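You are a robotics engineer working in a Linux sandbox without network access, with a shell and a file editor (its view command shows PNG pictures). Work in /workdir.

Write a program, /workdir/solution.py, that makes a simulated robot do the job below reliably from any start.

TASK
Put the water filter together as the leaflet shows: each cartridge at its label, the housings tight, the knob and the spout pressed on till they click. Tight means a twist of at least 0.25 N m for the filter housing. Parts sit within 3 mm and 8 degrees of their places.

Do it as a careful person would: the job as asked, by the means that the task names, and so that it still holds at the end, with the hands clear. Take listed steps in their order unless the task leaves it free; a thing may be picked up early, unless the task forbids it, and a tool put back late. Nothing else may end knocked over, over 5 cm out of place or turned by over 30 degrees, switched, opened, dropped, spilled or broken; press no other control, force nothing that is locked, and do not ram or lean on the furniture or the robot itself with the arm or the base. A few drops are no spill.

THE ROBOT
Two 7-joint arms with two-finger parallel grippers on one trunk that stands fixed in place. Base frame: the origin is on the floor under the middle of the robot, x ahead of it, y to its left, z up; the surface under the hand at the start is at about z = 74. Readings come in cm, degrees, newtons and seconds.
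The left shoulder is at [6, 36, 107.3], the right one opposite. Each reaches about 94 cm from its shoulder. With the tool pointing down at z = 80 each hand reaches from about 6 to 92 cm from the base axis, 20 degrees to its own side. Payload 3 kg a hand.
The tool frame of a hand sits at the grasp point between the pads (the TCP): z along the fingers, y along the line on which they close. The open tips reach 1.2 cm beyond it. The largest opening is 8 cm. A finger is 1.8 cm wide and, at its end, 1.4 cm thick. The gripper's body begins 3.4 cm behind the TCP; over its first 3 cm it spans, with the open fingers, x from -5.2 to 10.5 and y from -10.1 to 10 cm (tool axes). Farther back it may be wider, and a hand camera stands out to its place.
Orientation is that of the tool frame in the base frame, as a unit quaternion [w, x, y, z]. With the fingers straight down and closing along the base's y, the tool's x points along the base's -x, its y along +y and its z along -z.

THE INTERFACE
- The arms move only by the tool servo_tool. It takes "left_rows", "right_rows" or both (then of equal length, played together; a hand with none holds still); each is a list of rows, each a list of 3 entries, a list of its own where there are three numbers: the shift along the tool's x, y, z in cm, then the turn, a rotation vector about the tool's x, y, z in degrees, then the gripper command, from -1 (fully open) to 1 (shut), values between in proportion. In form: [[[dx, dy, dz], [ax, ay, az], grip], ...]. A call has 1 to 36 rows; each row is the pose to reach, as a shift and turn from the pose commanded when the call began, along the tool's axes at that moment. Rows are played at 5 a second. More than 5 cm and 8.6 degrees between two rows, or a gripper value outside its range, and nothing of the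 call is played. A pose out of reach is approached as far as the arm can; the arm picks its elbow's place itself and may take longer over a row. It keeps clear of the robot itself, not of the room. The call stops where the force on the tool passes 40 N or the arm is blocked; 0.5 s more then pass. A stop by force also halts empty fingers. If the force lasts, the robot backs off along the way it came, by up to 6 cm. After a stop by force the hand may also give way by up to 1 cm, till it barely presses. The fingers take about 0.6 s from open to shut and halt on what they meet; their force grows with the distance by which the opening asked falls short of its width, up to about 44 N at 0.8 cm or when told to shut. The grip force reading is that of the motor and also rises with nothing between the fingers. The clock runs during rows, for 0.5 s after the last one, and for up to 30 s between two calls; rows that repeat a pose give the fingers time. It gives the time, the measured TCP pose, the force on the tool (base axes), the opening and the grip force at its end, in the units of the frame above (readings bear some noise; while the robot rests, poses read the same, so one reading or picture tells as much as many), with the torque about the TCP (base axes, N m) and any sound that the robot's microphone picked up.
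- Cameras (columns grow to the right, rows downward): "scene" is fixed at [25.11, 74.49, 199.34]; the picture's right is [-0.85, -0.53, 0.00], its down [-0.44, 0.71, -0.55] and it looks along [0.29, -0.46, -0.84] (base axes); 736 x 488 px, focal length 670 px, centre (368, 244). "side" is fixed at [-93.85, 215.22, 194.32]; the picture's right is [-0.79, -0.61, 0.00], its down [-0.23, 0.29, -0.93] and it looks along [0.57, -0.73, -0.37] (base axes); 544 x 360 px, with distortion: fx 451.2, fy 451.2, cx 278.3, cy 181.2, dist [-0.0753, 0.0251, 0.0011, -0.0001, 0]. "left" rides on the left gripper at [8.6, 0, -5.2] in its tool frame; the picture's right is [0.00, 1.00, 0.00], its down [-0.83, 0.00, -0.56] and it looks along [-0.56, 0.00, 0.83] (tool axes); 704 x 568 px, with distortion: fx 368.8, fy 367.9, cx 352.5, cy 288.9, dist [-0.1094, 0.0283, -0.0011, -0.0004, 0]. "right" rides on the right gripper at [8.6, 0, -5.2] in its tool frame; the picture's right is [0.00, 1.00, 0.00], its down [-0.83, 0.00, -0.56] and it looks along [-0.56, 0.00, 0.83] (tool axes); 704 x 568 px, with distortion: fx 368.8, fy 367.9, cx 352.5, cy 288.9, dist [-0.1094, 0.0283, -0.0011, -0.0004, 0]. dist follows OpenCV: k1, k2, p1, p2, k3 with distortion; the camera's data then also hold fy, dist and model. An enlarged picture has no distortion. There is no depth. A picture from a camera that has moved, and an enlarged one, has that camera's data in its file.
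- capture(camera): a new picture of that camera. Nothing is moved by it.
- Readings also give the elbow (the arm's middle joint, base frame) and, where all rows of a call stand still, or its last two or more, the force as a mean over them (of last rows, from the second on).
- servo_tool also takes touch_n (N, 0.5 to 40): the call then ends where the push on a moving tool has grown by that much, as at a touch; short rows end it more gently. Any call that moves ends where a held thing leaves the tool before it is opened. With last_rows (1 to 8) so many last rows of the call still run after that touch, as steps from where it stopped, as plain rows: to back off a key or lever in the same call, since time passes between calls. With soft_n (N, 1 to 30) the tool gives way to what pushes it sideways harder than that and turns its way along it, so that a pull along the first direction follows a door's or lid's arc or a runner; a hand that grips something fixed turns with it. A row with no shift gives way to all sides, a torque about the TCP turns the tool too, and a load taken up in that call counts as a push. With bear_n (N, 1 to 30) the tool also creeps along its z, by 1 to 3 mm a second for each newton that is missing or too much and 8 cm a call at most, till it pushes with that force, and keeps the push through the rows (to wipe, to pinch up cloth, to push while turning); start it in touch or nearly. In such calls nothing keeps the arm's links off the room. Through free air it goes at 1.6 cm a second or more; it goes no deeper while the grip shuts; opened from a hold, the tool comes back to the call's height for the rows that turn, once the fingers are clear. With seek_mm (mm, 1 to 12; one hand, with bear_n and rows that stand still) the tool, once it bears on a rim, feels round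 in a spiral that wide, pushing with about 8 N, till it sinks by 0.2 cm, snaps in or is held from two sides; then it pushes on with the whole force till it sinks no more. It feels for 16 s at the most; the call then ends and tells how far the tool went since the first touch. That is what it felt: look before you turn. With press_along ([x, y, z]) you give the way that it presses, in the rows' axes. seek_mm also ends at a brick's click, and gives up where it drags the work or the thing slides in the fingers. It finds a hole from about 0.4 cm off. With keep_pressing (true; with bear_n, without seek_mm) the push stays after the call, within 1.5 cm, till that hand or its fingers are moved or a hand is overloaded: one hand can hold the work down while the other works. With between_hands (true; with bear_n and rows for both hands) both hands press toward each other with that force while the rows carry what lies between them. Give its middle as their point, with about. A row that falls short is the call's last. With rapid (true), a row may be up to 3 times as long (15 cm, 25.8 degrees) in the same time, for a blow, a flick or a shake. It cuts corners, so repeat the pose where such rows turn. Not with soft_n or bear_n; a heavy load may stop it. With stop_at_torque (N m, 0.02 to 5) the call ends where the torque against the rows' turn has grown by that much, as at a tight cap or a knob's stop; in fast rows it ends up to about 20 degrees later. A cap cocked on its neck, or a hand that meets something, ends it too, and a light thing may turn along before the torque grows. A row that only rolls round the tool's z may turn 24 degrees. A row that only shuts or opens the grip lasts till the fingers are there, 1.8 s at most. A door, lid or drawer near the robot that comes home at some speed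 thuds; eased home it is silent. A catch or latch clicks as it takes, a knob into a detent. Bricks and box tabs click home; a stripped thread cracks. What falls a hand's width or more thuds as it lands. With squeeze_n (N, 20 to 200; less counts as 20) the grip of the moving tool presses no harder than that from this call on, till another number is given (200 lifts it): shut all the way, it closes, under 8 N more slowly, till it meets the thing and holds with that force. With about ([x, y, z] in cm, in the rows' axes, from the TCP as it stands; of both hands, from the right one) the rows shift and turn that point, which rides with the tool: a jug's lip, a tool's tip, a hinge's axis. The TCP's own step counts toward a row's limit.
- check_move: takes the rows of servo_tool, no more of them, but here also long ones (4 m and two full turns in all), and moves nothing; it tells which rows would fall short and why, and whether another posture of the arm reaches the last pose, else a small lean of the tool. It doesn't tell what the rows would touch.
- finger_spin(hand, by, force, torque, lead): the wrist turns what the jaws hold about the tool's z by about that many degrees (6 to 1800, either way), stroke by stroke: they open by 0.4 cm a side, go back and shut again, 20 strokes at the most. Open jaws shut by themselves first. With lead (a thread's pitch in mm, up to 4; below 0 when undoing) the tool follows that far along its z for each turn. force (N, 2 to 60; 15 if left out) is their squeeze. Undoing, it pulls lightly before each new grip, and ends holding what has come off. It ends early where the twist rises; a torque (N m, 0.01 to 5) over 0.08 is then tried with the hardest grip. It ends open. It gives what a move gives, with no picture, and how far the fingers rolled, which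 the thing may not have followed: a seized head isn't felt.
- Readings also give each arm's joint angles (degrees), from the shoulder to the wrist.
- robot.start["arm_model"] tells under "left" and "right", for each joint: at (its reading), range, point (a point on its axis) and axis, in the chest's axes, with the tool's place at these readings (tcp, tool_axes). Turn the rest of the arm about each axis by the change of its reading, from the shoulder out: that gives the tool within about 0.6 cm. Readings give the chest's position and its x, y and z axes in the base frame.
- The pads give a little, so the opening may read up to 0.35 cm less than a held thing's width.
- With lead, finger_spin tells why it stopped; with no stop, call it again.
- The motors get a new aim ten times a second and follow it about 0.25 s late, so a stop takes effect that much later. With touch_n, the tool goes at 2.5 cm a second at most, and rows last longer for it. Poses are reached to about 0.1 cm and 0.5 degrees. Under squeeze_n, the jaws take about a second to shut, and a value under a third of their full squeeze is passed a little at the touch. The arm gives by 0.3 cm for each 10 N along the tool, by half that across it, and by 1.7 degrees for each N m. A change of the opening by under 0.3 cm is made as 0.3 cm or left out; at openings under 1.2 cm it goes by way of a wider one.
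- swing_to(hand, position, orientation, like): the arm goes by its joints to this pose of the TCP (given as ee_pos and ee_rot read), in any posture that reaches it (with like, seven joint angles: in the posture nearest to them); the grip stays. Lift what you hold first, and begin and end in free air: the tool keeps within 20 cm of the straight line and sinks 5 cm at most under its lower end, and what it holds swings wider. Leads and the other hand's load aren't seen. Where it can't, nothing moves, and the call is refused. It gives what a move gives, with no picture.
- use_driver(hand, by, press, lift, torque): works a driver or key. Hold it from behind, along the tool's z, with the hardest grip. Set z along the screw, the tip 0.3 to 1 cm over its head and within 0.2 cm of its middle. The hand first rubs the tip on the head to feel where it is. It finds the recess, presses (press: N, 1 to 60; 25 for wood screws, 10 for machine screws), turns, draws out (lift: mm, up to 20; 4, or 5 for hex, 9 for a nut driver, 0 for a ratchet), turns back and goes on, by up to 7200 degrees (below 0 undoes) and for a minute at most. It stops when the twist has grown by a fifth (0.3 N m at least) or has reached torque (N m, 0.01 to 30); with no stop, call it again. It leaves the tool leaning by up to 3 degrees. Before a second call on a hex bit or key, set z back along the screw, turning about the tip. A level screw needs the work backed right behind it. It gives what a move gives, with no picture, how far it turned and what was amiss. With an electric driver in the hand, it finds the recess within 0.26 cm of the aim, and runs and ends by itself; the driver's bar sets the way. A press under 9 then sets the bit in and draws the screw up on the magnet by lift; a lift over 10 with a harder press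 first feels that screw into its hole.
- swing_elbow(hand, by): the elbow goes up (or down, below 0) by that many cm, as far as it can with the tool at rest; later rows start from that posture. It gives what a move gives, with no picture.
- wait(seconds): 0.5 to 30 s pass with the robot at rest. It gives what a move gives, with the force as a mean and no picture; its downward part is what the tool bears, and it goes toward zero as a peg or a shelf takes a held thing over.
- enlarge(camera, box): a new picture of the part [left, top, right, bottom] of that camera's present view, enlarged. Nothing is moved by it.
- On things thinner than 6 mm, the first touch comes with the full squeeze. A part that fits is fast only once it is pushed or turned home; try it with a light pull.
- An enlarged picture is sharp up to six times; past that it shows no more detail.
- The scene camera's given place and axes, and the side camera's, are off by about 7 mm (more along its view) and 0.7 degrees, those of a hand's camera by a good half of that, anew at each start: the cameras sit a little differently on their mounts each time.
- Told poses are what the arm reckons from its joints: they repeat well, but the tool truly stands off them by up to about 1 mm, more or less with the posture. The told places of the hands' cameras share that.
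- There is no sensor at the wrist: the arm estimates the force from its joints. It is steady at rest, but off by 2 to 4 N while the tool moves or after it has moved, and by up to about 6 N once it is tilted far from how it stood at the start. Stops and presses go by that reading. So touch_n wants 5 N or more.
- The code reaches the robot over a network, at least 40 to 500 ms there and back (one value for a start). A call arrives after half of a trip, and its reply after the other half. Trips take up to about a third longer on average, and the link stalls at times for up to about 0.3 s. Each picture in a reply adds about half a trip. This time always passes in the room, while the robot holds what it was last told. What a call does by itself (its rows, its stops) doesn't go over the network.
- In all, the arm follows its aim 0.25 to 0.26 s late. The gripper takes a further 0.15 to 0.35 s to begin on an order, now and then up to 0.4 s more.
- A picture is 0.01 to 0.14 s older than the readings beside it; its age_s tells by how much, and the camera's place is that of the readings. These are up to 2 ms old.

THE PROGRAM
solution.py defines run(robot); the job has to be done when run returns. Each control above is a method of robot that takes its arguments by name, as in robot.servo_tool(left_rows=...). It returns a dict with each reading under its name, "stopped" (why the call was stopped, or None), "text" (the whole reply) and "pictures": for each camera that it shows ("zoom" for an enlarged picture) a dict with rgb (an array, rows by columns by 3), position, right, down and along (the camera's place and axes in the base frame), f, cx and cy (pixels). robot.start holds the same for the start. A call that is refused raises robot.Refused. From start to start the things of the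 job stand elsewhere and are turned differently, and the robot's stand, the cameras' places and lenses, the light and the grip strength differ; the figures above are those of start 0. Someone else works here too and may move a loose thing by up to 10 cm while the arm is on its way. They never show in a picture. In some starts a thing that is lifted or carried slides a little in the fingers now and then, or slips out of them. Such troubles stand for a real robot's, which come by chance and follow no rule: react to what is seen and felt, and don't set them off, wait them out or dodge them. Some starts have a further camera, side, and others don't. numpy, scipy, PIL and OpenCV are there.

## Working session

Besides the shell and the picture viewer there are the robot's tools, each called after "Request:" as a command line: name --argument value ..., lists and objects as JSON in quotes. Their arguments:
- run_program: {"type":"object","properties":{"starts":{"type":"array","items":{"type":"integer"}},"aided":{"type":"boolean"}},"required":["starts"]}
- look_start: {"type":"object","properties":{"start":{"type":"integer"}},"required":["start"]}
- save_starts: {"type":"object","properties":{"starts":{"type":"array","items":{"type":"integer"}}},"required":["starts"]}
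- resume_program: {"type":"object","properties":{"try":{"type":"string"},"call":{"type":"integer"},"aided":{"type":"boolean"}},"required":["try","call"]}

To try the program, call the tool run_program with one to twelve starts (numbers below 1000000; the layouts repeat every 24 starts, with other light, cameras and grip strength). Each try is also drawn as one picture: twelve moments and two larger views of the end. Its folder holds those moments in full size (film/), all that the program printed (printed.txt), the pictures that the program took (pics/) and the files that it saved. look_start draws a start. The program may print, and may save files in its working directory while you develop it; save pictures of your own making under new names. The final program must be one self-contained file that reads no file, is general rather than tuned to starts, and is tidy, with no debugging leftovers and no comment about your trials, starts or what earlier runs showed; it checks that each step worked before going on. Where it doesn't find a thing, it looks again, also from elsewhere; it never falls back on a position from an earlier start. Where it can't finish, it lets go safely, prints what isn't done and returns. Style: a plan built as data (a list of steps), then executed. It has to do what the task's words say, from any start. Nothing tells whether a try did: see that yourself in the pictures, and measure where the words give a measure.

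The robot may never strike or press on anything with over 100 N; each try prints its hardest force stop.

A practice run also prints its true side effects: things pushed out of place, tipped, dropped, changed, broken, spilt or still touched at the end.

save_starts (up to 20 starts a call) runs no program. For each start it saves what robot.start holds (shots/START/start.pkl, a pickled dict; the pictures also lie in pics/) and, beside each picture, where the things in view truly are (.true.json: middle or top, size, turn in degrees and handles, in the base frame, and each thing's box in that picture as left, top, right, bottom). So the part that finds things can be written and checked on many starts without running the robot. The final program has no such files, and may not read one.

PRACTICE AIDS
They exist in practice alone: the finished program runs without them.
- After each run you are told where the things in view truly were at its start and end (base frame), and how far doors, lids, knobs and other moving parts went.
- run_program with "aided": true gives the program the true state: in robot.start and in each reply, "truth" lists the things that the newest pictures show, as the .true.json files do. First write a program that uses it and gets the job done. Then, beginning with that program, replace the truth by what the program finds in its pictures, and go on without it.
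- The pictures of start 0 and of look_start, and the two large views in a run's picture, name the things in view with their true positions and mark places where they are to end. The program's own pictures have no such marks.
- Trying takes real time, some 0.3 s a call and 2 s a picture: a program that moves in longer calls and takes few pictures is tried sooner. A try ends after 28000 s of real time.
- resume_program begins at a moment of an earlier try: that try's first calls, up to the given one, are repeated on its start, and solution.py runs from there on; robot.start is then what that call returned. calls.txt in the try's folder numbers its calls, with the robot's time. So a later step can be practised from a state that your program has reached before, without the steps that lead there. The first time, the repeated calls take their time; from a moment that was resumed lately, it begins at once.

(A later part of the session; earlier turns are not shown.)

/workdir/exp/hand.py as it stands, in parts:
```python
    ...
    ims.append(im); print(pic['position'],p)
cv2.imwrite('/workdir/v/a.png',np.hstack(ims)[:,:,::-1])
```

Request:
run_program --starts '[24,26,27,29,32]' --aided true

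```text
start 24: the program crashed; ended at 397 s after 171 calls; force stops 0; side effects: none; picture: runs/018_start24/film.png
truly, at the start (base frame, cm): filter base middle [68.6, 4.6, 77.1], turned -84.0 degrees; housing seal middle [63.3, 45.0, 76.3], turned -95.0 degrees; sediment cartridge middle [75.9, 37.1, 79.9], turned -57.0 degrees; housing seal middle [62.6, 36.5, 76.3], turned -95.0 degrees; carbon cartridge middle [74.8, 26.6, 79.9], turned -159.0 degrees; housing seal middle [61.8, 28.0, 76.3], turned -95.0 degrees; mineral cartridge middle [75.9, 45.8, 79.9], turned -137.0 degrees; spout collar middle [80.6, -36.5, 74.7], turned -17.0 degrees; filter housing middle [72.4, -19.3, 80.8], turned -89.0 degrees; filter housing middle [73.3, -30.5, 78.1], turned 82.0 degrees; filter housing middle [71.5, -52.4, 76.9], turned 101.0 degrees; flow knob middle [59.6, -27.7, 76.3], turned 2.0 degrees; swivel spout middle [61.5, -35.9, 83.2], turned -89.0 degrees; cartridge board middle [67.5, 36.1, 75.2], turned -95.0 degrees; housing board middle [67.1, -28.3, 76.3], turned -89.0 degrees
truly, at the end (base frame, cm): filter base middle [68.5, 4.6, 77.1], turned -85.0 degrees; housing seal middle [63.3, 45.0, 76.3], turned -95.0 degrees; sediment cartridge middle [75.9, 37.1, 79.9], turned -57.0 degrees; housing seal middle [62.6, 36.5, 76.3], turned -95.0 degrees; carbon cartridge middle [74.8, 26.6, 79.9], turned -159.0 degrees; housing seal middle [61.8, 28.0, 76.3], turned -95.0 degrees; mineral cartridge middle [75.9, 45.8, 79.9], turned -137.0 degrees; spout collar middle [80.6, -36.5, 74.7], turned -17.0 degrees; filter housing middle [68.2, 8.1, 83.5], turned 97.0 degrees; filter housing middle [67.4, 16.5, 83.6], turned -147.0 degrees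; filter housing middle [71.5, -52.4, 76.9], turned 101.0 degrees; flow knob middle [59.6, -27.7, 76.3], turned 2.0 degrees; swivel spout middle [61.5, -35.9, 83.2], turned -89.0 degrees; water filter leaflet middle [91.7, 5.2, 87.3], turned -89.0 degrees; cartridge board middle [67.5, 36.1, 75.2], turned -95.0 degrees
housing tight on neck 1: the base is not where it was
housing tight on neck 1: the base is not in sight
knob clicked on its stem: the base is not in sight
knob clicked on its stem: the base is not in sight
collar over the socket: the base is not in sight
collar over the socket: the base is not in sight
spout clicked into the socket: the base is not in sight
spout clicked into the socket: the base is not in sight
Traceback (most recent call last):
  File "solution.py", line 1729, in run
    try: _run(_Robot(robot))
         ~~~~^^^^^^^^^^^^^^^
  File "solution.py", line 1814, in _run
    for arm in job.arms: arm.park(job.scene.solids())
                         ~~~~~~~~^^^^^^^^^^^^^^^^^^^^
  File "solution.py", line 430, in park
    self.travel(place, solids)
    ~~~~~~~~~~~^^^^^^^^^^^^^^^
  File "solution.py", line 1724, in _travel_logged
    try: return _travel(arm, *a, **k)
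                ~~~~~~~^^^^^^^^^^^^^^
  File "solution.py", line 405, in travel
    raise Setback(f"the {self.name} hand has no free way to {goal.p.round()}")
<run_path>.Setback: the left hand has no free way to [ 36.  38. 108.]

start 26: the program ran to its end; ended at 863 s after 592 calls; force stops 0; side effects: none; picture: runs/018_start26/film.png
truly, at the start (base frame, cm): filter base middle [67.9, -11.0, 77.1], turned -81.0 degrees; housing seal middle [62.4, 28.5, 76.3], turned -90.0 degrees; sediment cartridge middle [80.9, 25.1, 78.7], turned 147.0 degrees; housing seal middle [62.4, 20.0, 76.3], turned -90.0 degrees; carbon cartridge middle [83.5, 18.8, 75.9], turned 90.0 degrees; housing seal middle [62.4, 11.5, 76.3], turned -90.0 degrees; mineral cartridge middle [67.8, 35.7, 78.7], turned -54.0 degrees; spout collar middle [74.4, -55.6, 75.9], turned -26.0 degrees; filter housing middle [73.7, -35.4, 80.8], turned -91.0 degrees; filter housing middle [73.6, -44.2, 80.8], turned -91.0 degrees; filter housing middle [83.0, -49.5, 77.5], turned 0.0 degrees; flow knob middle [55.1, -33.4, 75.1], turned 24.0 degrees; swivel spout middle [62.2, -51.6, 83.2], turned -91.0 degrees; cartridge board middle [67.4, 20.0, 75.2], turned -90.0 degrees; housing board middle [68.1, -44.2, 76.3], turned -91.0 degrees
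truly, at the end (base frame, cm): filter base middle [67.9, -11.0, 77.1], turned -81.0 degrees; housing seal middle [66.0, 0.7, 77.7], turned -79.0 degrees; sediment cartridge middle [80.9, 25.1, 78.7], turned 147.0 degrees; housing seal middle [62.4, 16.3, 76.2], turned -78.0 degrees; carbon cartridge middle [83.5, 18.8, 75.9], turned 90.0 degrees; housing seal middle [62.7, 7.8, 76.0], turned -79.0 degrees; mineral cartridge middle [67.8, 35.7, 78.7], turned -54.0 degrees; spout collar middle [74.4, -55.6, 75.9], turned -26.0 degrees; filter housing middle [73.7, -35.4, 80.8], turned -91.0 degrees; filter housing middle [73.6, -44.2, 80.8], turned -91.0 degrees; filter housing middle [83.0, -49.5, 77.5], turned 0.0 degrees; flow knob middle [55.1, -33.4, 75.1], turned 24.0 degrees; swivel spout middle [62.2, -51.6, 83.2], turned -91.0 degrees

start 27: the program ran to its end; ended at 309 s after 245 calls; force stops 0; side effects: none; picture: runs/018_start27/film.png
truly, at the start (base frame, cm): filter base middle [65.7, 0.0, 77.1], turned -90.0 degrees; housing seal middle [61.0, 40.3, 76.3], turned -96.0 degrees; sediment cartridge middle [80.2, 33.3, 78.7], turned 113.0 degrees; housing seal middle [60.0, 31.8, 76.3], turned -96.0 degrees; carbon cartridge middle [66.9, 26.0, 79.9], turned -1.0 degrees; housing seal middle [59.1, 23.4, 76.3], turned -96.0 degrees; mineral cartridge middle [69.5, 40.1, 79.9], turned 70.0 degrees; spout collar middle [54.2, -6.5, 74.7], turned 49.0 degrees; filter housing middle [73.9, -23.8, 77.9], turned -168.0 degrees; filter housing middle [82.0, -38.8, 77.4], turned -61.0 degrees; filter housing middle [74.0, -50.8, 76.9], turned 14.0 degrees; flow knob middle [63.1, -22.9, 76.3], turned -117.0 degrees; swivel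 spout middle [61.6, -40.5, 83.2], turned -90.0 degrees; housing board middle [67.4, -33.0, 76.3], turned -90.0 degrees; cartridge board middle [65.0, 31.3, 75.2], turned -96.0 degrees
truly, at the end (base frame, cm): filter base middle [65.7, 0.0, 77.1], turned -90.0 degrees; housing seal middle [65.7, 12.0, 77.7], turned -100.0 degrees; sediment cartridge middle [80.2, 33.3, 78.7], turned 113.0 degrees; housing seal middle [60.0, 31.8, 76.3], turned -96.0 degrees; carbon cartridge middle [66.9, 26.0, 79.9], turned -1.0 degrees; housing seal middle [59.1, 23.4, 76.3], turned -97.0 degrees; mineral cartridge middle [69.5, 40.1, 79.9], turned 70.0 degrees; spout collar middle [54.2, -6.5, 74.7], turned 49.0 degrees; filter housing middle [73.9, -23.8, 77.9], turned -168.0 degrees; filter housing middle [82.0, -38.8, 77.4], turned -61.0 degrees; filter housing middle [74.0, -50.8, 76.9], turned 14.0 degrees; flow knob middle [63.1, -22.9, 76.3], turned -117.0 degrees; swivel spout middle [61.6, -40.5, 83.2], turned -90.0 degrees; cartridge board middle [65.0, 31.3, 75.2], turned -96.0 degrees

start 29: the program ran to its end; ended at 340 s after 182 calls; force stops 0; side effects: none; picture: runs/018_start29/film.png
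truly, at the start (base frame, cm): filter base middle [64.7, -11.1, 77.1], turned -88.0 degrees; housing seal middle [61.6, 31.0, 76.3], turned -85.0 degrees; sediment cartridge middle [82.1, 20.1, 78.7], turned -163.0 degrees; housing seal middle [62.3, 22.5, 76.3], turned -85.0 degrees; carbon cartridge middle [75.6, 13.2, 79.9], turned 69.0 degrees; housing seal middle [63.0, 14.1, 76.3], turned -85.0 degrees; mineral cartridge middle [70.3, 41.9, 75.9], turned -176.0 degrees; spout collar middle [54.5, -35.9, 74.7], turned 39.0 degrees; filter housing middle [72.9, -34.2, 80.8], turned -90.0 degrees; filter housing middle [82.2, -38.9, 76.8], turned 15.0 degrees; filter housing middle [80.6, -48.1, 77.5], turned 67.0 degrees; flow knob middle [63.6, -28.5, 75.4], turned 2.0 degrees; swivel spout middle [61.6, -50.5, 83.2], turned -90.0 degrees; cartridge board middle [67.3, 22.9, 75.2], turned -85.0 degrees; housing board middle [67.4, -43.0, 76.3], turned -90.0 degrees; water filter leaflet middle [90.4, -11.5, 87.3], turned -90.0 degrees
truly, at the end (base frame, cm): filter base middle [64.7, -11.1, 77.1], turned -88.0 degrees; housing seal middle [61.6, 31.0, 76.3], turned -85.0 degrees; sediment cartridge middle [82.1, 20.1, 78.7], turned -163.0 degrees; housing seal middle [62.3, 22.5, 76.3], turned -85.0 degrees; carbon cartridge middle [75.6, 13.2, 79.9], turned 69.0 degrees; housing seal middle [63.0, 14.1, 76.3], turned -85.0 degrees; mineral cartridge middle [70.3, 41.9, 75.9], turned -176.0 degrees; spout collar middle [62.4, -23.6, 78.2], turned 40.0 degrees; filter housing middle [72.9, -34.2, 80.8], turned -90.0 degrees; filter housing middle [82.2, -38.9, 76.8], turned 15.0 degrees; filter housing middle [80.6, -48.1, 77.5], turned 67.0 degrees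; flow knob middle [63.6, -28.5, 75.4], turned 2.0 degrees; swivel spout middle [61.6, -50.5, 83.2], turned -90.0 degrees
knob clicked on its stem: no part for it can be taken
knob clicked on its stem: no part for it can be taken
spout clicked into the socket: the right hand has no free way to [ 65. -50.  95.]
spout clicked into the socket: the right hand has no free way to [ 36. -38. 108.]

start 32: the program ran to its end; ended at 307 s after 208 calls; force stops 0; side effects: none; picture: runs/018_start32/film.png
truly, at the start (base frame, cm): filter base middle [65.1, 4.7, 77.1], turned -96.0 degrees; housing seal middle [62.4, 43.5, 76.3], turned -90.0 degrees; sediment cartridge middle [74.9, 38.4, 79.9], turned 106.0 degrees; housing seal middle [62.4, 35.0, 76.3], turned -90.0 degrees; carbon cartridge middle [73.7, 28.1, 79.9], turned 125.0 degrees; housing seal middle [62.4, 26.5, 76.3], turned -90.0 degrees; mineral cartridge middle [81.3, 40.1, 78.7], turned -64.0 degrees; spout collar middle [52.6, -9.9, 74.7], turned 1.0 degrees; filter housing middle [75.5, -19.3, 78.0], turned 148.0 degrees; filter housing middle [72.9, -28.0, 80.8], turned -90.0 degrees; filter housing middle [81.5, -40.9, 76.9], turned 69.0 degrees; flow knob middle [64.7, -22.2, 76.3], turned -155.0 degrees; swivel spout middle [61.6, -35.5, 83.2], turned -90.0 degrees; housing board middle [67.4, -28.0, 76.3], turned -90.0 degrees; cartridge board middle [67.4, 35.0, 75.2], turned -90.0 degrees
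truly, at the end (base frame, cm): filter base middle [65.1, 4.7, 77.1], turned -96.0 degrees; housing seal middle [62.4, 43.5, 76.3], turned -90.0 degrees; sediment cartridge middle [74.9, 38.4, 79.9], turned 106.0 degrees; housing seal middle [62.4, 35.0, 76.3], turned -90.0 degrees; carbon cartridge middle [73.7, 28.1, 79.9], turned 125.0 degrees; housing seal middle [62.4, 26.5, 76.3], turned -90.0 degrees; mineral cartridge middle [81.3, 40.1, 78.7], turned -64.0 degrees; spout collar middle [61.1, -7.5, 78.2], turned 17.0 degrees; filter housing middle [75.1, -19.0, 77.9], turned 144.0 degrees; filter housing middle [72.9, -28.0, 80.8], turned -90.0 degrees; filter housing middle [81.5, -40.9, 76.9], turned 69.0 degrees; flow knob middle [67.5, -8.1, 78.6], turned -127.0 degrees; swivel spout middle [61.6, -35.5, 83.2], turned -90.0 degrees
spout clicked into the socket: the right hand has no free way to [ 65. -35.  95.]
spout clicked into the socket: the fingers met something on their way to the spout
```

```bash
cd /workdir; sed -n '/MODE/,$p' runs/018_start27/log.txt | grep -v "wait l\|move\|track" | cut -c1-190; grep "####" runs/018_start26/log.txt | cut -c1-190
```

```text
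   90 c79   MODE seal
   90 c79   ######## seal 0
  123 c89        servo l {'touch_n': 9} [60.89 40.33 78.24] F [-1.0, 0.0, 2.0] w 6.71 gf 0.1 
  124 c90        servo l {'touch_n': 7} [60.95 40.35 76.83] F [1.3, 1.2, 1.6] w 6.71 gf 0.1 
  134 c99      > lifted [60.94 40.38 79.24] w 5.73 gf 1.7 F [1.2, -0.2, 0.4] ([61.0, 40.3, 78.7], 0)
  138 c102     > carried [50.1  14.06 77.17] w 5.73 gf 1.5 F [-0.2, -0.7, 1.3] ([50.1, 14.0, 76.3], 1)
  140 c103       servo l {'touch_n': 7} [49.97 13.94 75.34] F [-0.1, 0.2, 1.5] w 5.73 gf 1.1 
  157 c116       servo l {'touch_n': 5} [49.96 13.98 75.25] F [-0.7, 0.5, 2.0] w 6.83 gf 0.1 stopped in row 10 (left hand): the force on the tool changed by as much as was asked; the 
  157 c116     > touch [49.96 13.98 75.25] w 6.83 gf 0.1 F [-0.7, 0.5, 2.0] ([50.0, 13.9, 74.2], 0)
  158 c117     > eased [49.97 14.   75.34] w 6.83 gf 0.0 F [-0.9, 0.5, 0.6] ([50.0, 13.9, 74.2], 0)
  161 c118       servo l {'squeeze_n': 20} [49.96 13.97 75.41] F [-1.6, 0.8, 3.2] w 2.57 gf 17.0 
  162 c119     > squashed [49.96 13.97 75.41] w 2.57 gf 17.0 F [-1.5, 0.8, 3.3] ([49.9, 13.9, 74.2], 0)
  164 c121     > lifted [50.   13.93 77.88] w 2.57 gf 17.0 F [0.1, 0.0, -1.8] ([50.0, 13.9, 76.7], 0)
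  166 c124     > over [65.71 12.16 83.42] w 2.57 gf 16.3 F [-1.1, 0.1, 1.5] ([65.7, 12.1, 82.2], 1)
  168 c126       servo l {'touch_n': 7} [65.69 12.01 80.75] F [-0.1, -1.3, 1.7] w 2.15 gf 0.0 stopped in row 8 (left hand): the held thing left the tool; the commanded pose is now the 
  168 c126     > down [65.69 12.01 80.75] w 2.15 gf 0.0 F [-0.1, -1.3, 1.7] ([65.7, 12.0, 79.0], 1)
  170 c127     > open 3.0 [65.69 12.02 80.76] w 2.96 gf 0.0 F [-0.5, -0.7, 1.1] ([65.7, 11.9, 77.7], 0)
  170 c128     > open 3.5 [65.69 12.02 80.76] w 3.47 gf 0.1 F [-0.5, -0.7, 1.0] ([65.7, 11.9, 77.7], 0)
  172 c129     > open 4.0 [65.69 12.02 80.76] w 3.98 gf 0.0 F [-0.4, -0.8, 1.1] ([65.7, 11.9, 77.7], 0)
  173 c130     > open 4.5 [65.69 12.02 80.77] w 4.49 gf 0.2 F [-0.4, -0.7, 1.1] ([65.7, 11.9, 77.7], 0)
  174 c131     > open 5.0 [65.69 12.02 80.76] w 4.95 gf 0.1 F [-0.4, -0.7, 1.2] ([65.7, 11.9, 77.7], 0)
  175 c132     > open 5.4 [65.69 12.02 80.76] w 5.38 gf 0.1 F [-0.4, -0.7, 1.1] ([65.7, 11.9, 77.7], 0)
  176 c133     > open 5.8 [65.69 12.02 80.76] w 5.77 gf 0.0 F [-0.4, -0.7, 1.1] ([65.7, 11.9, 77.7], 0)
  177 c134     > open 6.6 [65.69 12.02 80.76] w 6.55 gf 0.1 F [-0.4, -0.8, 1.1] ([65.7, 11.9, 77.7], 0)
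  178 c135  neck [65.71 12.08 77.5 ]
  178 c135     > released [65.73 12.13 83.46] w 6.55 gf 0.0 F [-0.5, 0.6, -0.5] ([65.7, 11.9, 77.7], 0)
  184 c140       servo l {'touch_n': 7} [65.7  12.13 78.82] F [-1.2, 0.3, 2.7] w 7.96 gf 0.0 
  184 c140     > cage down [65.7  12.13 78.82] w 7.96 gf 0.0 F [-1.2, 0.3, 2.7] ([65.7, 11.9, 77.7], 0)
  184 c141     > cage 7.2 [65.64 12.08 78.77] w 7.18 gf 0.0 F [0.1, -0.2, 0.5] ([65.7, 11.9, 77.7], 0)
  185 c142     > cage 6.7 [65.66 12.08 78.78] w 6.67 gf 0.2 F [0.1, -0.3, 1.0] ([65.7, 11.9, 77.7], 0)
  187 c143     > cage 6.3 [65.66 12.08 78.78] w 6.28 gf 0.1 F [0.1, -0.3, 1.1] ([65.7, 11.9, 77.7], 0)
  188 c144     > cage 5.9 [65.66 12.08 78.78] w 5.89 gf 0.2 F [0.1, -0.4, 1.1] ([65.7, 12.0, 77.7], 0)
  191 c146     > caged [65.73 12.12 83.54] w 6.79 gf 0.1 F [0.7, 0.2, 0.6] ([65.7, 12.0, 77.7], 0)
  198 c151       servo l {'touch_n': 7} [65.75 12.04 78.84] F [-0.5, -0.5, 1.8] w 7.96 gf 0.2 
  198 c151     > cage down [65.75 12.04 78.84] w 7.96 gf 0.2 F [-0.5, -0.5, 1.8] ([65.7, 12.0, 77.7], 0)
  199 c152     > cage 7.2 [65.74 12.03 78.85] w 7.18 gf 0.1 F [-0.6, -0.4, 1.8] ([65.7, 12.0, 77.7], 0)
  200 c153     > cage 6.7 [65.74 12.03 78.85] w 6.67 gf 0.0 F [-0.6, -0.4, 1.8] ([65.7, 12.0, 77.7], 0)
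  201 c154     > cage 6.3 [65.74 12.03 78.85] w 6.28 gf 0.0 F [-0.5, -0.4, 1.8] ([65.7, 12.0, 77.7], 0)
  203 c155     > cage 5.9 [65.74 12.03 78.85] w 5.89 gf 0.0 F [-0.7, -0.3, 1.8] ([65.7, 12.0, 77.7], 0)
  206 c157     > caged [65.69 12.13 83.49] w 6.79 gf 0.1 F [-0.4, 0.5, -1.2] ([65.7, 12.0, 77.7], 0)
  206 c158     > end [65.69 12.13 83.49] w 6.79 gf 0.1 F [-0.4, 0.5, -1.2] ([65.7, 12.0, 77.7], 0)
  206 c158  ######## seal 1
  254 c198  SETBACK the seal could not be held
  256 c200  ######## seal 2
  301 c240  SETBACK the seal could not be held
  308 c245       swing_elbow left [  8. -48. -11. 158.  -9.  70.   4.] 
  308 c245  END real 461 cpu 34
  130 c92   #### hold 0.25 cmd 5.80 5.81/0.1/0.3 5.81/0.0/0.3 5.81/0.0/0.9 5.81/0.0/0.9 5.81/0.1/0.9 5.81/0.0/0.9
  152 c105  #### hold 0.25 cmd 5.78 5.81/0.2/0.2 5.81/0.1/0.2 5.81/0.1/0.3 5.81/0.3/0.3 5.81/0.2/0.3 5.81/0.1/0.3
  176 c121  #### hold 0.25 cmd 5.79 5.77/1.3/0.2 5.77/0.4/0.2 5.77/0.9/0.8 5.77/0.9/0.8 5.77/1.7/0.8 5.77/1.3/0.8
  202 c134  #### hold 0.25 cmd 5.77 5.81/0.5/0.2 5.81/0.4/0.2 5.81/0.2/0.2 5.81/0.2/0.2 5.81/0.3/0.2 5.81/0.6/0.2
  223 c147  #### hold 0.25 cmd 5.78 5.81/0.1/0.2 5.81/0.7/0.2 5.81/0.0/1.0 5.81/0.1/0.9 5.81/0.0/0.9 5.81/0.0/0.9
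  246 c162  #### hold 0.25 cmd 5.76 5.77/1.9/0.1 5.77/1.8/0.1 5.74/0.6/0.7 5.77/1.5/0.8 5.77/1.5/0.8 5.77/1.6/0.8
  270 c178  #### hold 0.25 cmd 5.75 5.77/0.5/0.2 5.77/0.0/0.2 5.77/0.1/0.9 5.77/0.0/0.9 5.77/0.1/0.9 5.77/0.0/0.9
  295 c194  #### hold 0.25 cmd 5.73 5.74/2.0/0.2 5.74/1.7/0.2 5.71/0.1/0.8 5.74/0.7/0.8 5.74/1.0/0.8 5.71/1.9/0.8
  327 c216  #### hold 0.45 cmd 5.80 5.81/0.4/0.5 5.81/0.0/0.5 5.81/0.0/1.2 5.81/0.0/1.2 5.81/0.1/1.2 5.81/0.1/1.2
  351 c232  #### hold 0.45 cmd 5.78 5.81/0.2/0.5 5.81/0.0/0.5 5.81/0.1/1.1 5.81/0.1/1.1 5.81/0.1/1.1 5.81/0.0/1.1
  375 c248  #### hold 0.45 cmd 5.79 5.84/1.3/0.4 5.84/0.9/0.4 5.81/0.2/0.7 5.81/0.1/0.7 5.81/0.1/0.7 5.81/0.1/0.7
  398 c262  #### hold 0.45 cmd 5.77 5.81/0.0/0.5 5.84/0.2/0.5 5.81/0.1/1.0 5.81/0.0/1.0 5.81/0.0/1.0 5.81/0.0/1.0
  422 c278  #### hold 0.45 cmd 5.78 5.84/0.8/0.5 5.84/0.4/0.5 5.81/0.1/1.0 5.81/0.0/1.0 5.81/0.1/1.0 5.81/0.0/1.0
  446 c294  #### hold 0.45 cmd 5.76 5.81/0.1/0.4 5.81/0.1/0.4 5.81/0.0/1.1 5.81/0.1/1.1 5.81/0.1/1.1 5.81/0.1/1.1
  468 c308  #### hold 0.45 cmd 5.75 5.77/1.4/0.3 5.77/0.8/0.4 5.77/1.0/0.4 5.77/1.1/0.6 5.77/0.7/0.6 5.77/0.5/0.6
  496 c324  #### hold 0.45 cmd 5.73 5.77/0.1/0.3 5.77/0.3/0.3 5.77/0.7/0.8 5.77/0.1/0.8 5.77/0.3/0.8 5.77/0.9/0.8
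  525 c343  #### hold 0.70 cmd 5.80 5.81/0.3/0.6 5.81/1.3/0.6 5.81/0.5/0.6 5.81/1.3/0.5 5.81/0.6/0.5 5.81/0.5/0.5
  547 c357  #### hold 0.70 cmd 5.78 5.81/0.8/0.7 5.81/0.6/0.7 5.81/0.1/0.9 5.81/0.5/0.9 5.81/0.2/0.9 5.81/0.3/0.9
  572 c373  #### hold 0.70 cmd 5.79 5.81/0.1/0.6 5.81/0.1/0.6 5.81/0.0/1.4 5.81/0.0/1.4 5.81/0.1/1.4 5.81/0.0/1.4
  596 c389  #### hold 0.70 cmd 5.77 5.81/0.5/0.7 5.81/0.5/0.7 5.81/0.1/1.3 5.81/0.0/1.3 5.81/0.1/1.3 5.81/0.0/1.3
  620 c405  #### hold 0.70 cmd 5.78 5.81/0.5/0.7 5.81/0.6/0.7 5.81/0.0/1.0 5.81/0.4/0.9 5.81/0.5/0.9 5.81/0.2/0.9
  643 c419  #### hold 0.70 cmd 5.76 5.77/0.9/0.7 5.77/1.0/0.7 5.77/1.6/0.7 5.77/1.4/0.7 5.77/0.9/0.7 5.77/1.7/0.6
  666 c434  #### hold 0.70 cmd 5.75 5.81/0.6/0.6 5.81/0.4/0.6 5.77/0.2/1.0 5.77/0.2/1.0 5.77/0.5/1.0 5.77/0.0/1.0
  687 c447  #### hold 0.70 cmd 5.73 5.77/2.1/0.6 5.77/2.1/0.6 5.74/0.9/0.7 5.71/0.1/1.3 5.71/0.7/1.3 5.71/0.6/1.3
  690 c449  ######## seal 0
  790 c533  ######## seal 1
  817 c553  ######## seal 2
```

```bash
cd /workdir; sed -n '/######## seal 1/,$p' runs/018_start27/log.txt | grep "wait l" | cut -c1-150 | head -12; sed -n '/######## seal 0/,$p' runs/018_start26/log.txt | grep  ">\|####\|SETB\|servo" | grep -v cage| cut -c1-150
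```

```text
  690 c449  ######## seal 0
  704 c460       servo l {'touch_n': 9} [62.37 27.19 78.32] F [0.4, -2.1, -0.1] w 6.68 gf 0.1 
  705 c461       servo l {'touch_n': 7} [62.51 27.32 76.8 ] F [-0.4, -1.8, 0.1] w 6.68 gf 0.1 
  715 c470     > lifted [62.44 27.27 79.33] w 5.71 gf 0.8 F [-0.3, 0.3, -0.3] ([62.5, 27.3, 78.5], 5)
  719 c474     > carried [49.95 14.02 77.2 ] w 5.71 gf 1.2 F [-0.3, -1.0, -0.6] ([50.0, 14.0, 76.4], 5)
  721 c475       servo l {'touch_n': 7} [50.   14.01 75.29] F [-0.8, -0.3, -1.3] w 5.71 gf 0.6 
  739 c489       servo l {'touch_n': 5} [50.04 13.98 75.26] F [-0.2, -1.7, -1.4] w 6.83 gf 0.0 stopped in row 9 (left hand): the force on the tool cha
  739 c489     > touch [50.04 13.98 75.26] w 6.83 gf 0.0 F [-0.2, -1.7, -1.4] ([50.1, 14.0, 74.2], 0)
  740 c490     > eased [50.02 13.98 75.36] w 6.83 gf 0.0 F [0.3, -1.0, -1.4] ([50.1, 14.0, 74.2], 0)
  742 c491       servo l {'squeeze_n': 20} [50.01 14.   75.4 ] F [0.3, -1.2, 1.0] w 2.59 gf 17.2 
  743 c492     > squashed [50.01 14.   75.4 ] w 2.59 gf 17.7 F [0.2, -1.1, 1.8] ([50.1, 14.0, 74.2], 0)
  745 c494     > lifted [50.03 13.97 77.89] w 2.59 gf 17.9 F [0.3, -1.6, -0.6] ([50.1, 14.0, 76.7], 0)
  749 c498     > over [65.97  0.71 83.49] w 2.59 gf 17.4 F [-0.1, -0.4, -0.2] ([66.0, 0.7, 82.3], 0)
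  751 c500       servo l {'touch_n': 7} [66.08  0.71 80.81] F [0.2, -1.0, -1.8] w 1.85 gf 0.0 stopped in row 8 (left hand): the held thing left the to
  751 c500     > down [66.08  0.71 80.81] w 1.85 gf 0.0 F [0.2, -1.0, -1.8] ([66.1, 0.6, 78.6], 15)
  752 c501     > open 3.0 [66.05  0.69 80.83] w 2.97 gf 0.0 F [0.8, -0.2, -0.7] ([66.0, 0.9, 77.7], 0)
  754 c502     > open 3.5 [66.05  0.7  80.83] w 3.46 gf 0.1 F [0.6, -0.2, -0.8] ([66.0, 0.9, 77.7], 0)
  754 c503     > open 4.0 [66.05  0.7  80.84] w 3.95 gf 0.0 F [0.7, -0.2, -0.7] ([66.0, 0.9, 77.7], 0)
  756 c504     > open 4.5 [66.05  0.7  80.83] w 4.44 gf 0.2 F [0.5, -0.2, -0.8] ([66.0, 0.9, 77.7], 0)
  757 c505     > open 5.0 [66.05  0.7  80.83] w 4.97 gf 0.1 F [0.6, -0.2, -0.7] ([66.0, 0.9, 77.7], 0)
  758 c506     > open 5.4 [66.05  0.7  80.83] w 5.35 gf 0.1 F [0.6, -0.4, -0.7] ([66.0, 0.9, 77.7], 0)
  759 c507     > open 5.8 [66.05  0.7  80.83] w 5.77 gf 0.0 F [0.7, -0.3, -0.7] ([66.0, 0.9, 77.7], 0)
  760 c508     > open 6.6 [66.05  0.7  80.83] w 6.54 gf 0.2 F [0.8, -0.4, -0.8] ([66.0, 0.9, 77.7], 0)
  761 c509     > released [66.    0.74 83.47] w 6.54 gf 0.1 F [-1.1, -1.9, -1.8] ([66.0, 0.9, 77.7], 0)
  767 c514       servo l {'touch_n': 7} [66.08  0.76 78.8 ] F [-0.8, -0.9, -0.9] w 7.94 gf 0.0 
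  782 c526       servo l {'touch_n': 7} [66.05  0.76 78.79] F [0.1, 0.1, -1.1] w 7.94 gf 0.0 
  790 c533     > end [66.02  0.8  83.48] w 6.75 gf 0.1 F [-0.8, -1.5, -0.5] ([66.0, 0.7, 77.7], 0)
  790 c533  ######## seal 1
  808 c546     > light [62.43 18.79 77.26] w 5.71 gf 1.7 F [-1.5, -0.6, 0.4] ([62.4, 18.8, 76.3], 1)
  810 c547     > raised [62.38 18.71 77.79] w 5.71 gf 1.4 F [-1.7, 0.0, 0.3] ([62.4, 18.7, 76.8], 0)
  812 c548       servo l {'squeeze_n': 20} [62.38 18.73 77.81] F [-1.1, -0.7, -0.6] w 0.56 gf 24.3 
  813 c549     > squashed [62.38 18.73 77.81] w 0.56 gf 23.6 F [-1.0, -0.8, -0.6] ([62.4, 16.3, 76.3], 14)
  815 c551     > lifted [62.4  18.73 80.28] w 0.56 gf 23.5 F [-0.7, 0.3, -0.2] ([62.4, 16.3, 78.7], 14)
  817 c553  ######## seal 2
  843 c576     > light [62.61 10.05 77.17] w 5.71 gf 0.4 F [-0.9, -0.2, -1.5] ([62.7, 10.1, 76.3], 1)
  845 c577     > raised [62.7  10.   77.68] w 5.71 gf 0.3 F [-1.1, -0.4, -0.8] ([62.7, 10.0, 76.8], 0)
  846 c578     > squash 5.3 [62.62 10.06 77.69] w 5.25 gf 1.5 F [-2.3, 0.1, 0.8] ([62.7, 10.0, 76.5], 4)
  847 c579     > squash 4.8 [62.63 10.06 77.71] w 4.76 gf 0.0 F [-0.9, -0.7, -0.3] ([62.7, 9.6, 76.4], 7)
  848 c580     > squash 4.3 [62.63 10.07 77.71] w 4.27 gf 0.0 F [-1.0, -0.7, -0.3] ([62.7, 9.3, 76.4], 10)
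  849 c581     > squash 3.8 [62.63 10.07 77.71] w 3.74 gf 0.0 F [-0.9, -0.5, -0.4] ([62.7, 9.0, 76.3], 19)
  850 c582     > squash 3.3 [62.63 10.06 77.71] w 3.25 gf 0.1 F [-1.1, -0.6, -0.4] ([62.7, 8.9, 76.3], 20)
  852 c583     > squash 2.9 [62.63 10.07 77.71] w 2.87 gf 0.0 F [-0.9, -0.8, -0.2] ([62.7, 8.7, 76.2], 20)
  853 c584       servo l {'squeeze_n': 20} [62.63 10.06 77.71] F [-0.9, -0.6, -0.4] w 0.56 gf 20.9 
  854 c585     > squashed [62.63 10.06 77.71] w 0.56 gf 21.0 F [-1.0, -0.7, -0.4] ([62.7, 7.7, 76.0], 23)
  856 c587     > lifted [62.62 10.07 80.15] w 0.56 gf 21.0 F [-1.0, -1.5, -0.2] ([62.6, 7.7, 78.4], 23)
```

```bash
cd /workdir; sed -n '/MODE/,$p' runs/018_start32/log.txt | grep -v "^.\{17\}\(hous\|sed\|car\|min\|seal\|spout \|coll\|knob\)" | cut -c1-230 | head -70
```

```text
   97 c80   MODE last2
   97 c80   ===== knob clicked on its stem real 163 cpu 25
   97 c80     move fit m right knob [ 64.6  -22.08  76.3 ] cost 0.4 pick[tw -37 lean 10] put[tw -5 lean 9] [67.43 -8.02 79.8 ] 0.4s
  123 c88        swing_elbow right [-13.  26.  26. 115. -23.  43. -85.] 
  123 c89     track knob [ 64.61 -22.11  76.3 ] tilt 0 TRUE d [ 0.09 -0.09  0.  ] tilt 0 yaw -155.0 0.3s
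  123 c89     move fit m right knob [ 64.61 -22.11  76.3 ] cost 0.4 pick[tw -37 lean 10] put[tw -5 lean 9] [67.43 -8.02 79.8 ] 0.3s
  130 c92     fit confirm knob [92] share 0.84 moved [0.07 0.03 0.  ] [ 0. -0.  0.] at [ 64.69 -22.08  76.3 ] TRUE d [ 0.01 -0.12  0.  ] tilt 0 yaw -155.0 
  133 c93        servo r {'touch_n': 9} [ 64.69 -22.08  78.61] F [-0.1, -0.7, 0.5] w 4.2 gf 0.2 
  135 c94        servo r {'touch_n': 7} [ 64.7  -22.07  77.25] F [-0.4, -1.2, 1.5] w 4.2 gf 0.1 
  136 c95        servo r {'squeeze_n': 45} [ 64.68 -22.09  77.27] F [0.1, -0.4, 0.3] w 2.72 gf 34.9 
  137 c96        wait r {'seconds': 0.5} [ 64.68 -22.09  77.27] F [-0.1, -0.6, 0.3] w 2.72 gf 35.2 
  142 c100    fit see_held knob [100] share 0.53 moved [ 0.04  0.01 -0.1 ] [-0.   -2.26  0.  ] at [67.33 -8.02 81.79] TRUE d [ 0.17  0.02 -0.09] tilt 1 yaw -124.0 
  142 c100    fit track_base base [100] share 0.64 moved [0.05 0.08 0.  ] [-0.   0.  -0.2] at [65.1   4.85 77.5 ] TRUE d [-0.   -0.15 -0.4 ] tilt 0 yaw -96.0 yaw -95.7
  145 c102       servo r {'touch_n': 6} [67.55 -7.93 81.06] F [0.6, -1.0, 1.7] w 2.72 gf 35.2 stopped in row 6 (right hand): the force on the tool changed by as much as was asked; the 
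  150 c103       servo r {'bear_n': 8, 'seek_mm': 4, 'press_along': [0.13, 0.0, 0.99]} [67.47 -8.09 79.7 ] F [-0.7, 0.5, 2.7] w 2.7 gf 34.8 stopped in row 4 (right hand): it sank and bears again, or is held from two sides; the com
  151 c104       servo r {'touch_n': 6} [67.47 -8.08 79.7 ] F [0.1, 0.2, 1.3] w 2.7 gf 35.2 stopped in row 3 (right hand): the force on the tool changed by as much as was asked; the 
  154 c105       servo r {'bear_n': 25, 'press_along': [0.14, 0.0, 0.99]} [67.57 -8.09 79.17] F [-7.8, -4.9, 24.8] w 2.72 gf 35.2  heard: snap
  165 c113       swing_elbow right [  6.  33.  20.  97. -18.  54. -56.] 
  165 c114    fit track_base base [110, 114] share 0.94 moved [-0.08  0.02  0.  ] [0.   0.   0.11] at [65.02  4.87 77.5 ] TRUE d [ 0.08 -0.17 -0.4 ] tilt 0 yaw -96.0 yaw -95.6
  165 c114    fit check_seat knob [110, 114] share 0.88 moved [ 0.01 -0.06 -0.02] [-0.95  0.04  0.  ] at [67.39 -7.98 78.58] TRUE d [ 0.11 -0.12  0.02] tilt 0 yaw -127.0 
  165 c114  ===== collar over the socket real 271 cpu 27
  165 c114    move fit t left collar [52.53 -9.77 74.7 ] cost 0.5 pick[tw -15 lean 0] put[tw 1 lean 0] [61.01 -7.29 79.2 ] 0.5s
  176 c119       swing_elbow left [ 21.  34.  27. 104. -16.  48.  55.] 
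  182 c123       swing_elbow left [ 24.  33.  21. 105. -19.  49. -34.] 
  182 c124    track collar [52.52 -9.92 74.7 ] tilt 0 TRUE d [0.08 0.02 0.  ] tilt 0 yaw 1.0 0.3s
  182 c124    move fit t left collar [52.52 -9.92 74.7 ] cost 0.5 pick[tw -14 lean 0] put[tw 1 lean 0] [61.01 -7.29 79.2 ] 0.3s
  186 c127    fit confirm collar [127] share 0.80 moved [-0.08  0.02  0.  ] [-0. -0. -0.] at [52.45 -9.9  74.7 ] TRUE d [ 0.15 -0.    0.  ] tilt 0 yaw 1.0 
  190 c128       servo l {'touch_n': 9} [52.45 -9.96 77.02] F [-1.1, 0.9, 2.2] w 5.0 gf 0.0 
  191 c129       servo l {'touch_n': 7} [52.44 -9.93 75.57] F [-0.4, 0.7, 2.7] w 5.0 gf 0.0 
  193 c130       servo l {'squeeze_n': 25.0} [52.44 -9.93 75.57] F [-0.3, 0.9, 2.8] w 3.51 gf 20.7 
  195 c131       wait l {'seconds': 0.5} [52.44 -9.93 75.57] F [-0.4, 0.9, 2.9] w 3.51 gf 21.1 
  199 c135    fit see_held collar [135] share 0.75 moved [-0.09 -0.    0.03] [ 0.   -0.24  0.  ] at [61.04 -7.25 81.87] TRUE d [0.06 0.05 0.03] tilt 0 yaw 17.0 
  199 c135    fit track_base base [135] share 0.87 moved [-0.06 -0.18  0.  ] [0.   0.   0.21] at [64.96  4.69 77.5 ] TRUE d [ 0.14  0.01 -0.4 ] tilt 0 yaw -96.0 yaw -95.4
  204 c137       servo l {'touch_n': 6} [60.96 -7.53 79.04] F [-1.0, 1.6, 3.8] w 3.5 gf 20.5 stopped in row 12 (left hand): the force on the tool changed by as much as was asked; the 
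  214 c146    fit track_base base [142, 146] share 0.96 moved [-0.01  0.02  0.  ] [0.   0.   0.03] at [64.95  4.72 77.5 ] TRUE d [ 0.15 -0.02 -0.4 ] tilt 0 yaw -96.0 yaw -95.4
  214 c146    fit check_seat collar [142, 146] share 0.38 moved [-0.   -0.12  0.06] [-5.76  5.83  0.  ] at [60.99 -7.59 78.26] TRUE d [ 0.11  0.09 -0.06] tilt 0 yaw 17.0 
  214 c146  LAX the collar does not sit at its place
  214 c146  ===== spout clicked into the socket real 346 cpu 30
  214 c146    move fit t right spout [ 65.01 -35.44  83.16] cost 2.1 pick[tw 89 lean 0] put[tw 84 lean 0] [61.   -7.47 91.2 ] 0.3s
  227 c154    fit judged_spout spout [151, 154] share 0.62 moved [ 0.08  0.09 -0.07] [0.83 0.56 0.83] at [ 65.09 -35.35  83.09] TRUE d [ 0.11 -0.15  0.12] tilt 1 yaw -90.0 yaw -89.9
  227 c154    track spout [ 65.09 -35.35  83.09] tilt 1 TRUE d [-3.49 -0.15  0.11] tilt 1 yaw -90.0 0.2s
  227 c154    move fit t right spout [ 65.09 -35.35  83.09] cost 2.1 pick[tw 90 lean 0] put[tw 84 lean 0] [61.   -7.47 91.2 ] 0.3s
  227 c155    travel failed: the right hand has no free way to [ 65. -35.  95.]
  227 c155  !!! spout clicked into the socket: the right hand has no free way to [ 65. -35.  95.]
  278 c196    fit track_base base [160, 163, 166] share 0.95 moved [0.02 0.08 0.  ] [-0.    0.    0.01] at [65.05  4.81 77.5 ] TRUE d [ 0.05 -0.11 -0.4 ] tilt 0 yaw -96.0 yaw -95.5
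  278 c196    fit judged_spout spout [160, 163, 166] share 0.55 moved [ 0.   -0.08 -0.11] [-0.06 -0.46 -0.64] at [ 65.02 -35.43  83.19] TRUE d [ 0.18 -0.12  0.04] tilt 1 yaw -90.0 yaw -90.8
  278 c196  parts (9 s cpu, total 48)
  278 c196    move fit t right spout [ 65.02 -35.43  83.19] cost 2.1 pick[tw 89 lean 0] put[tw 84 lean 0] [61.07 -7.37 91.2 ] 0.2s
  297 c202    fit judged_spout spout [199, 202] share 0.56 moved [-0.   -0.1  -0.16] [-1.19  1.1   0.06] at [ 65.02 -35.53  83.03] TRUE d [ 0.18 -0.01  0.13] tilt 1 yaw -90.0 yaw -90.7
  297 c202    track spout [ 65.02 -35.53  83.03] tilt 1 TRUE d [-3.42  0.03  0.17] tilt 1 yaw -90.0 0.2s
  297 c202    move fit t right spout [ 65.02 -35.53  83.03] cost 2.1 pick[tw 89 lean 1] put[tw 84 lean 0] [61.07 -7.37 91.2 ] 0.2s
  300 c205    fit confirm spout [205] share 0.57 moved [-0.03 -0.02  0.  ] [ 0.   -0.   -0.58] at [ 64.99 -35.56  83.03] TRUE d [ 0.21 -0.03  0.13] tilt 1 yaw -90.0 yaw -91.3
  302 c206       servo r {'touch_n': 9} [ 65.14 -35.48  92.3 ] F [0.2, -0.3, 1.8] w 2.62 gf 0.0 stopped in row 7 (right hand): the force on the tool changed by as much as was asked; the 
  302 c206  !!! spout clicked into the socket: the fingers met something on their way to the spout
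  307 c208  END real 495 cpu 49
```

```bash
cd /workdir; ls runs/018_start26/s0* ; python3 - <<'E'
import cv2,glob,numpy as np
F=sorted(glob.glob('/workdir/runs/018_start26/s0*'))
F=[f for f in F if 'cage' not in f and 'end' not in f]
ims=[]
for f in F:
    im=cv2.imread(f); h,w=im.shape[:2]; im=im[int(h*.42):int(h*.9),int(w*.3):int(w*.7)]; im=cv2.resize(im,(450,440),interpolation=cv2.INTER_CUBIC); cv2.putText(im,f.split('/')[-1],(5,20),0,.6,(0,255,255),2); ims.append(im)
while len(ims)%4: ims.append(ims[0]*0)
cv2.imwrite('/workdir/v/a.png',np.vstack([np.hstack(ims[k:k+4]) for k in range(0,len(ims),4)]))
E
```

```text
runs/018_start26/s0474_carried.jpg
runs/018_start26/s0493_squashed.jpg
runs/018_start26/s0495_lifted.jpg
runs/018_start26/s0499_over.jpg
runs/018_start26/s0512_precage.jpg
runs/018_start26/s0524_precage.jpg
runs/018_start26/s0533_end.jpg
runs/018_start26/s0550_squashed.jpg
runs/018_start26/s0552_lifted.jpg
runs/018_start26/s0586_squashed.jpg
runs/018_start26/s0588_lifted.jpg
```

View /workdir/v/a.png

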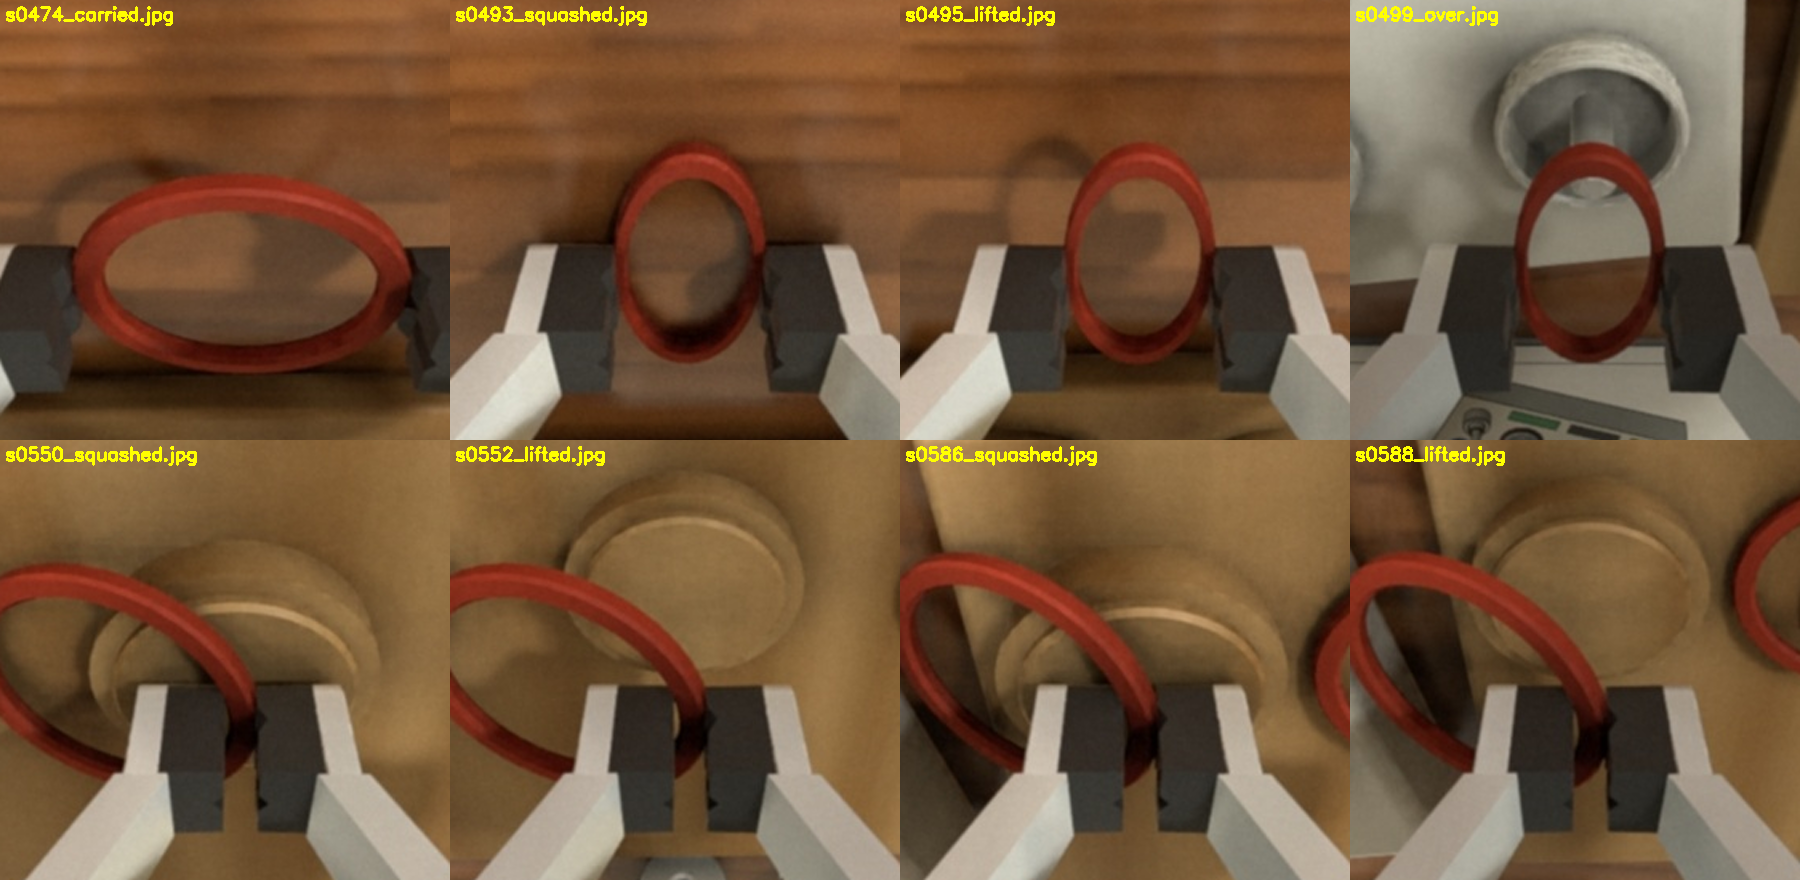

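```bash
cd /workdir; sed -n '160,200p' runs/018_start27/calls.txt | cut -c1-200 | head -14;  sed -n '/######## seal 1/,$p' runs/018_start27/log.txt | cut -c1-200; sed -n '/MODE/,$p' runs/018_start24/log.txt | grep -v "^.\{17\}\(hous\|sed\|car\|min\|seal\|spout \|coll\|knob\)" | cut -c1-200 | tail -32
```

```text
160 209.2 s servo_tool
161 209.3 s enlarge
162 209.4 s check_move
163 213.2 s servo_tool
164 213.2 s enlarge
165 213.5 s check_move
166 217.3 s servo_tool
167 217.4 s enlarge
168 220.8 s servo_tool
169 222.0 s servo_tool
170 223.1 s wait
171 224.2 s servo_tool
172 225.2 s servo_tool
173 226.2 s wait
  206 c158  ######## seal 1
  213 c164    track seal [60.02 31.9  76.3 ] tilt 0 TRUE d [-0.02 -0.1   0.  ] tilt 0 yaw -96.0 0.1s
  217 c167    fit confirm seal [167] share 0.81 moved [ 0.01  0.03 -0.  ] [ 0.  0. -0.] at [60.03 31.93 76.3 ] TRUE d [-0.03 -0.13  0.  ] tilt 0 yaw -96.0 
  254 c198  SETBACK the seal could not be held
  256 c200  ######## seal 2
  262 c206    track seal [59.14 23.45 76.3 ] tilt 0 TRUE d [-0.04 -0.05  0.  ] tilt 0 yaw -96.0 0.2s
  266 c209    fit confirm seal [209] share 0.81 moved [-0.02  0.01 -0.  ] [0. 0. 0.] at [59.12 23.46 76.3 ] TRUE d [-0.02 -0.06  0.  ] tilt 0 yaw -96.0 
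  301 c240  SETBACK the seal could not be held
  308 c245       swing_elbow left [  8. -48. -11. 158.  -9.  70.   4.] 
  308 c245  END real 461 cpu 34
  397 c171  !!! knob clicked on its stem: the base is not in sight
  397 c171    travel failed: the left hand has no free way to [ 56.   4. 113.]
  397 c171  !!! knob clicked on its stem: the base is not in sight
  397 c171  ===== collar over the socket real 628 cpu 44
  397 c171    travel failed: the left hand has no free way to [ 56.   4. 113.]
  397 c171  !!! collar over the socket: the base is not in sight
  397 c171    travel failed: the left hand has no free way to [ 56.   4. 113.]
  397 c171  !!! collar over the socket: the base is not in sight
  397 c171  ===== spout clicked into the socket real 628 cpu 44
  397 c171    travel failed: the left hand has no free way to [ 56.   4. 113.]
  397 c171  !!! spout clicked into the socket: the base is not in sight
  397 c171    travel failed: the left hand has no free way to [ 56.   4. 113.]
  397 c171  !!! spout clicked into the socket: the base is not in sight
  397 c171    travel failed: the left hand has no free way to [ 36.  38. 108.]
  397 c171  Traceback (most recent call last):
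  File "solution.py", line 1729, in run
    try: _run(_Robot(robot))
         ~~~~^^^^^^^^^^^^^^^
  File "solution.py", line 1814, in _run
    for arm in job.arms: arm.park(job.scene.solids())
                         ~~~~~~~~^^^^^^^^^^^^^^^^^^^^
  File "solution.py", line 430, in park
    self.travel(place, solids)
    ~~~~~~~~~~~^^^^^^^^^^^^^^^
  File "solution.py", line 1724, in _travel_logged
    try: return _travel(arm, *a, **k)
                ~~~~~~~^^^^^^^^^^^^^^
  File "solution.py", line 405, in travel
    raise Setback(f"the {self.name} hand has no free way to {goal.p.round()}")
<run_path>.Setback: the left hand has no free way to [ 36.  38. 108.]

  397 c171  END real 629 cpu 45
```

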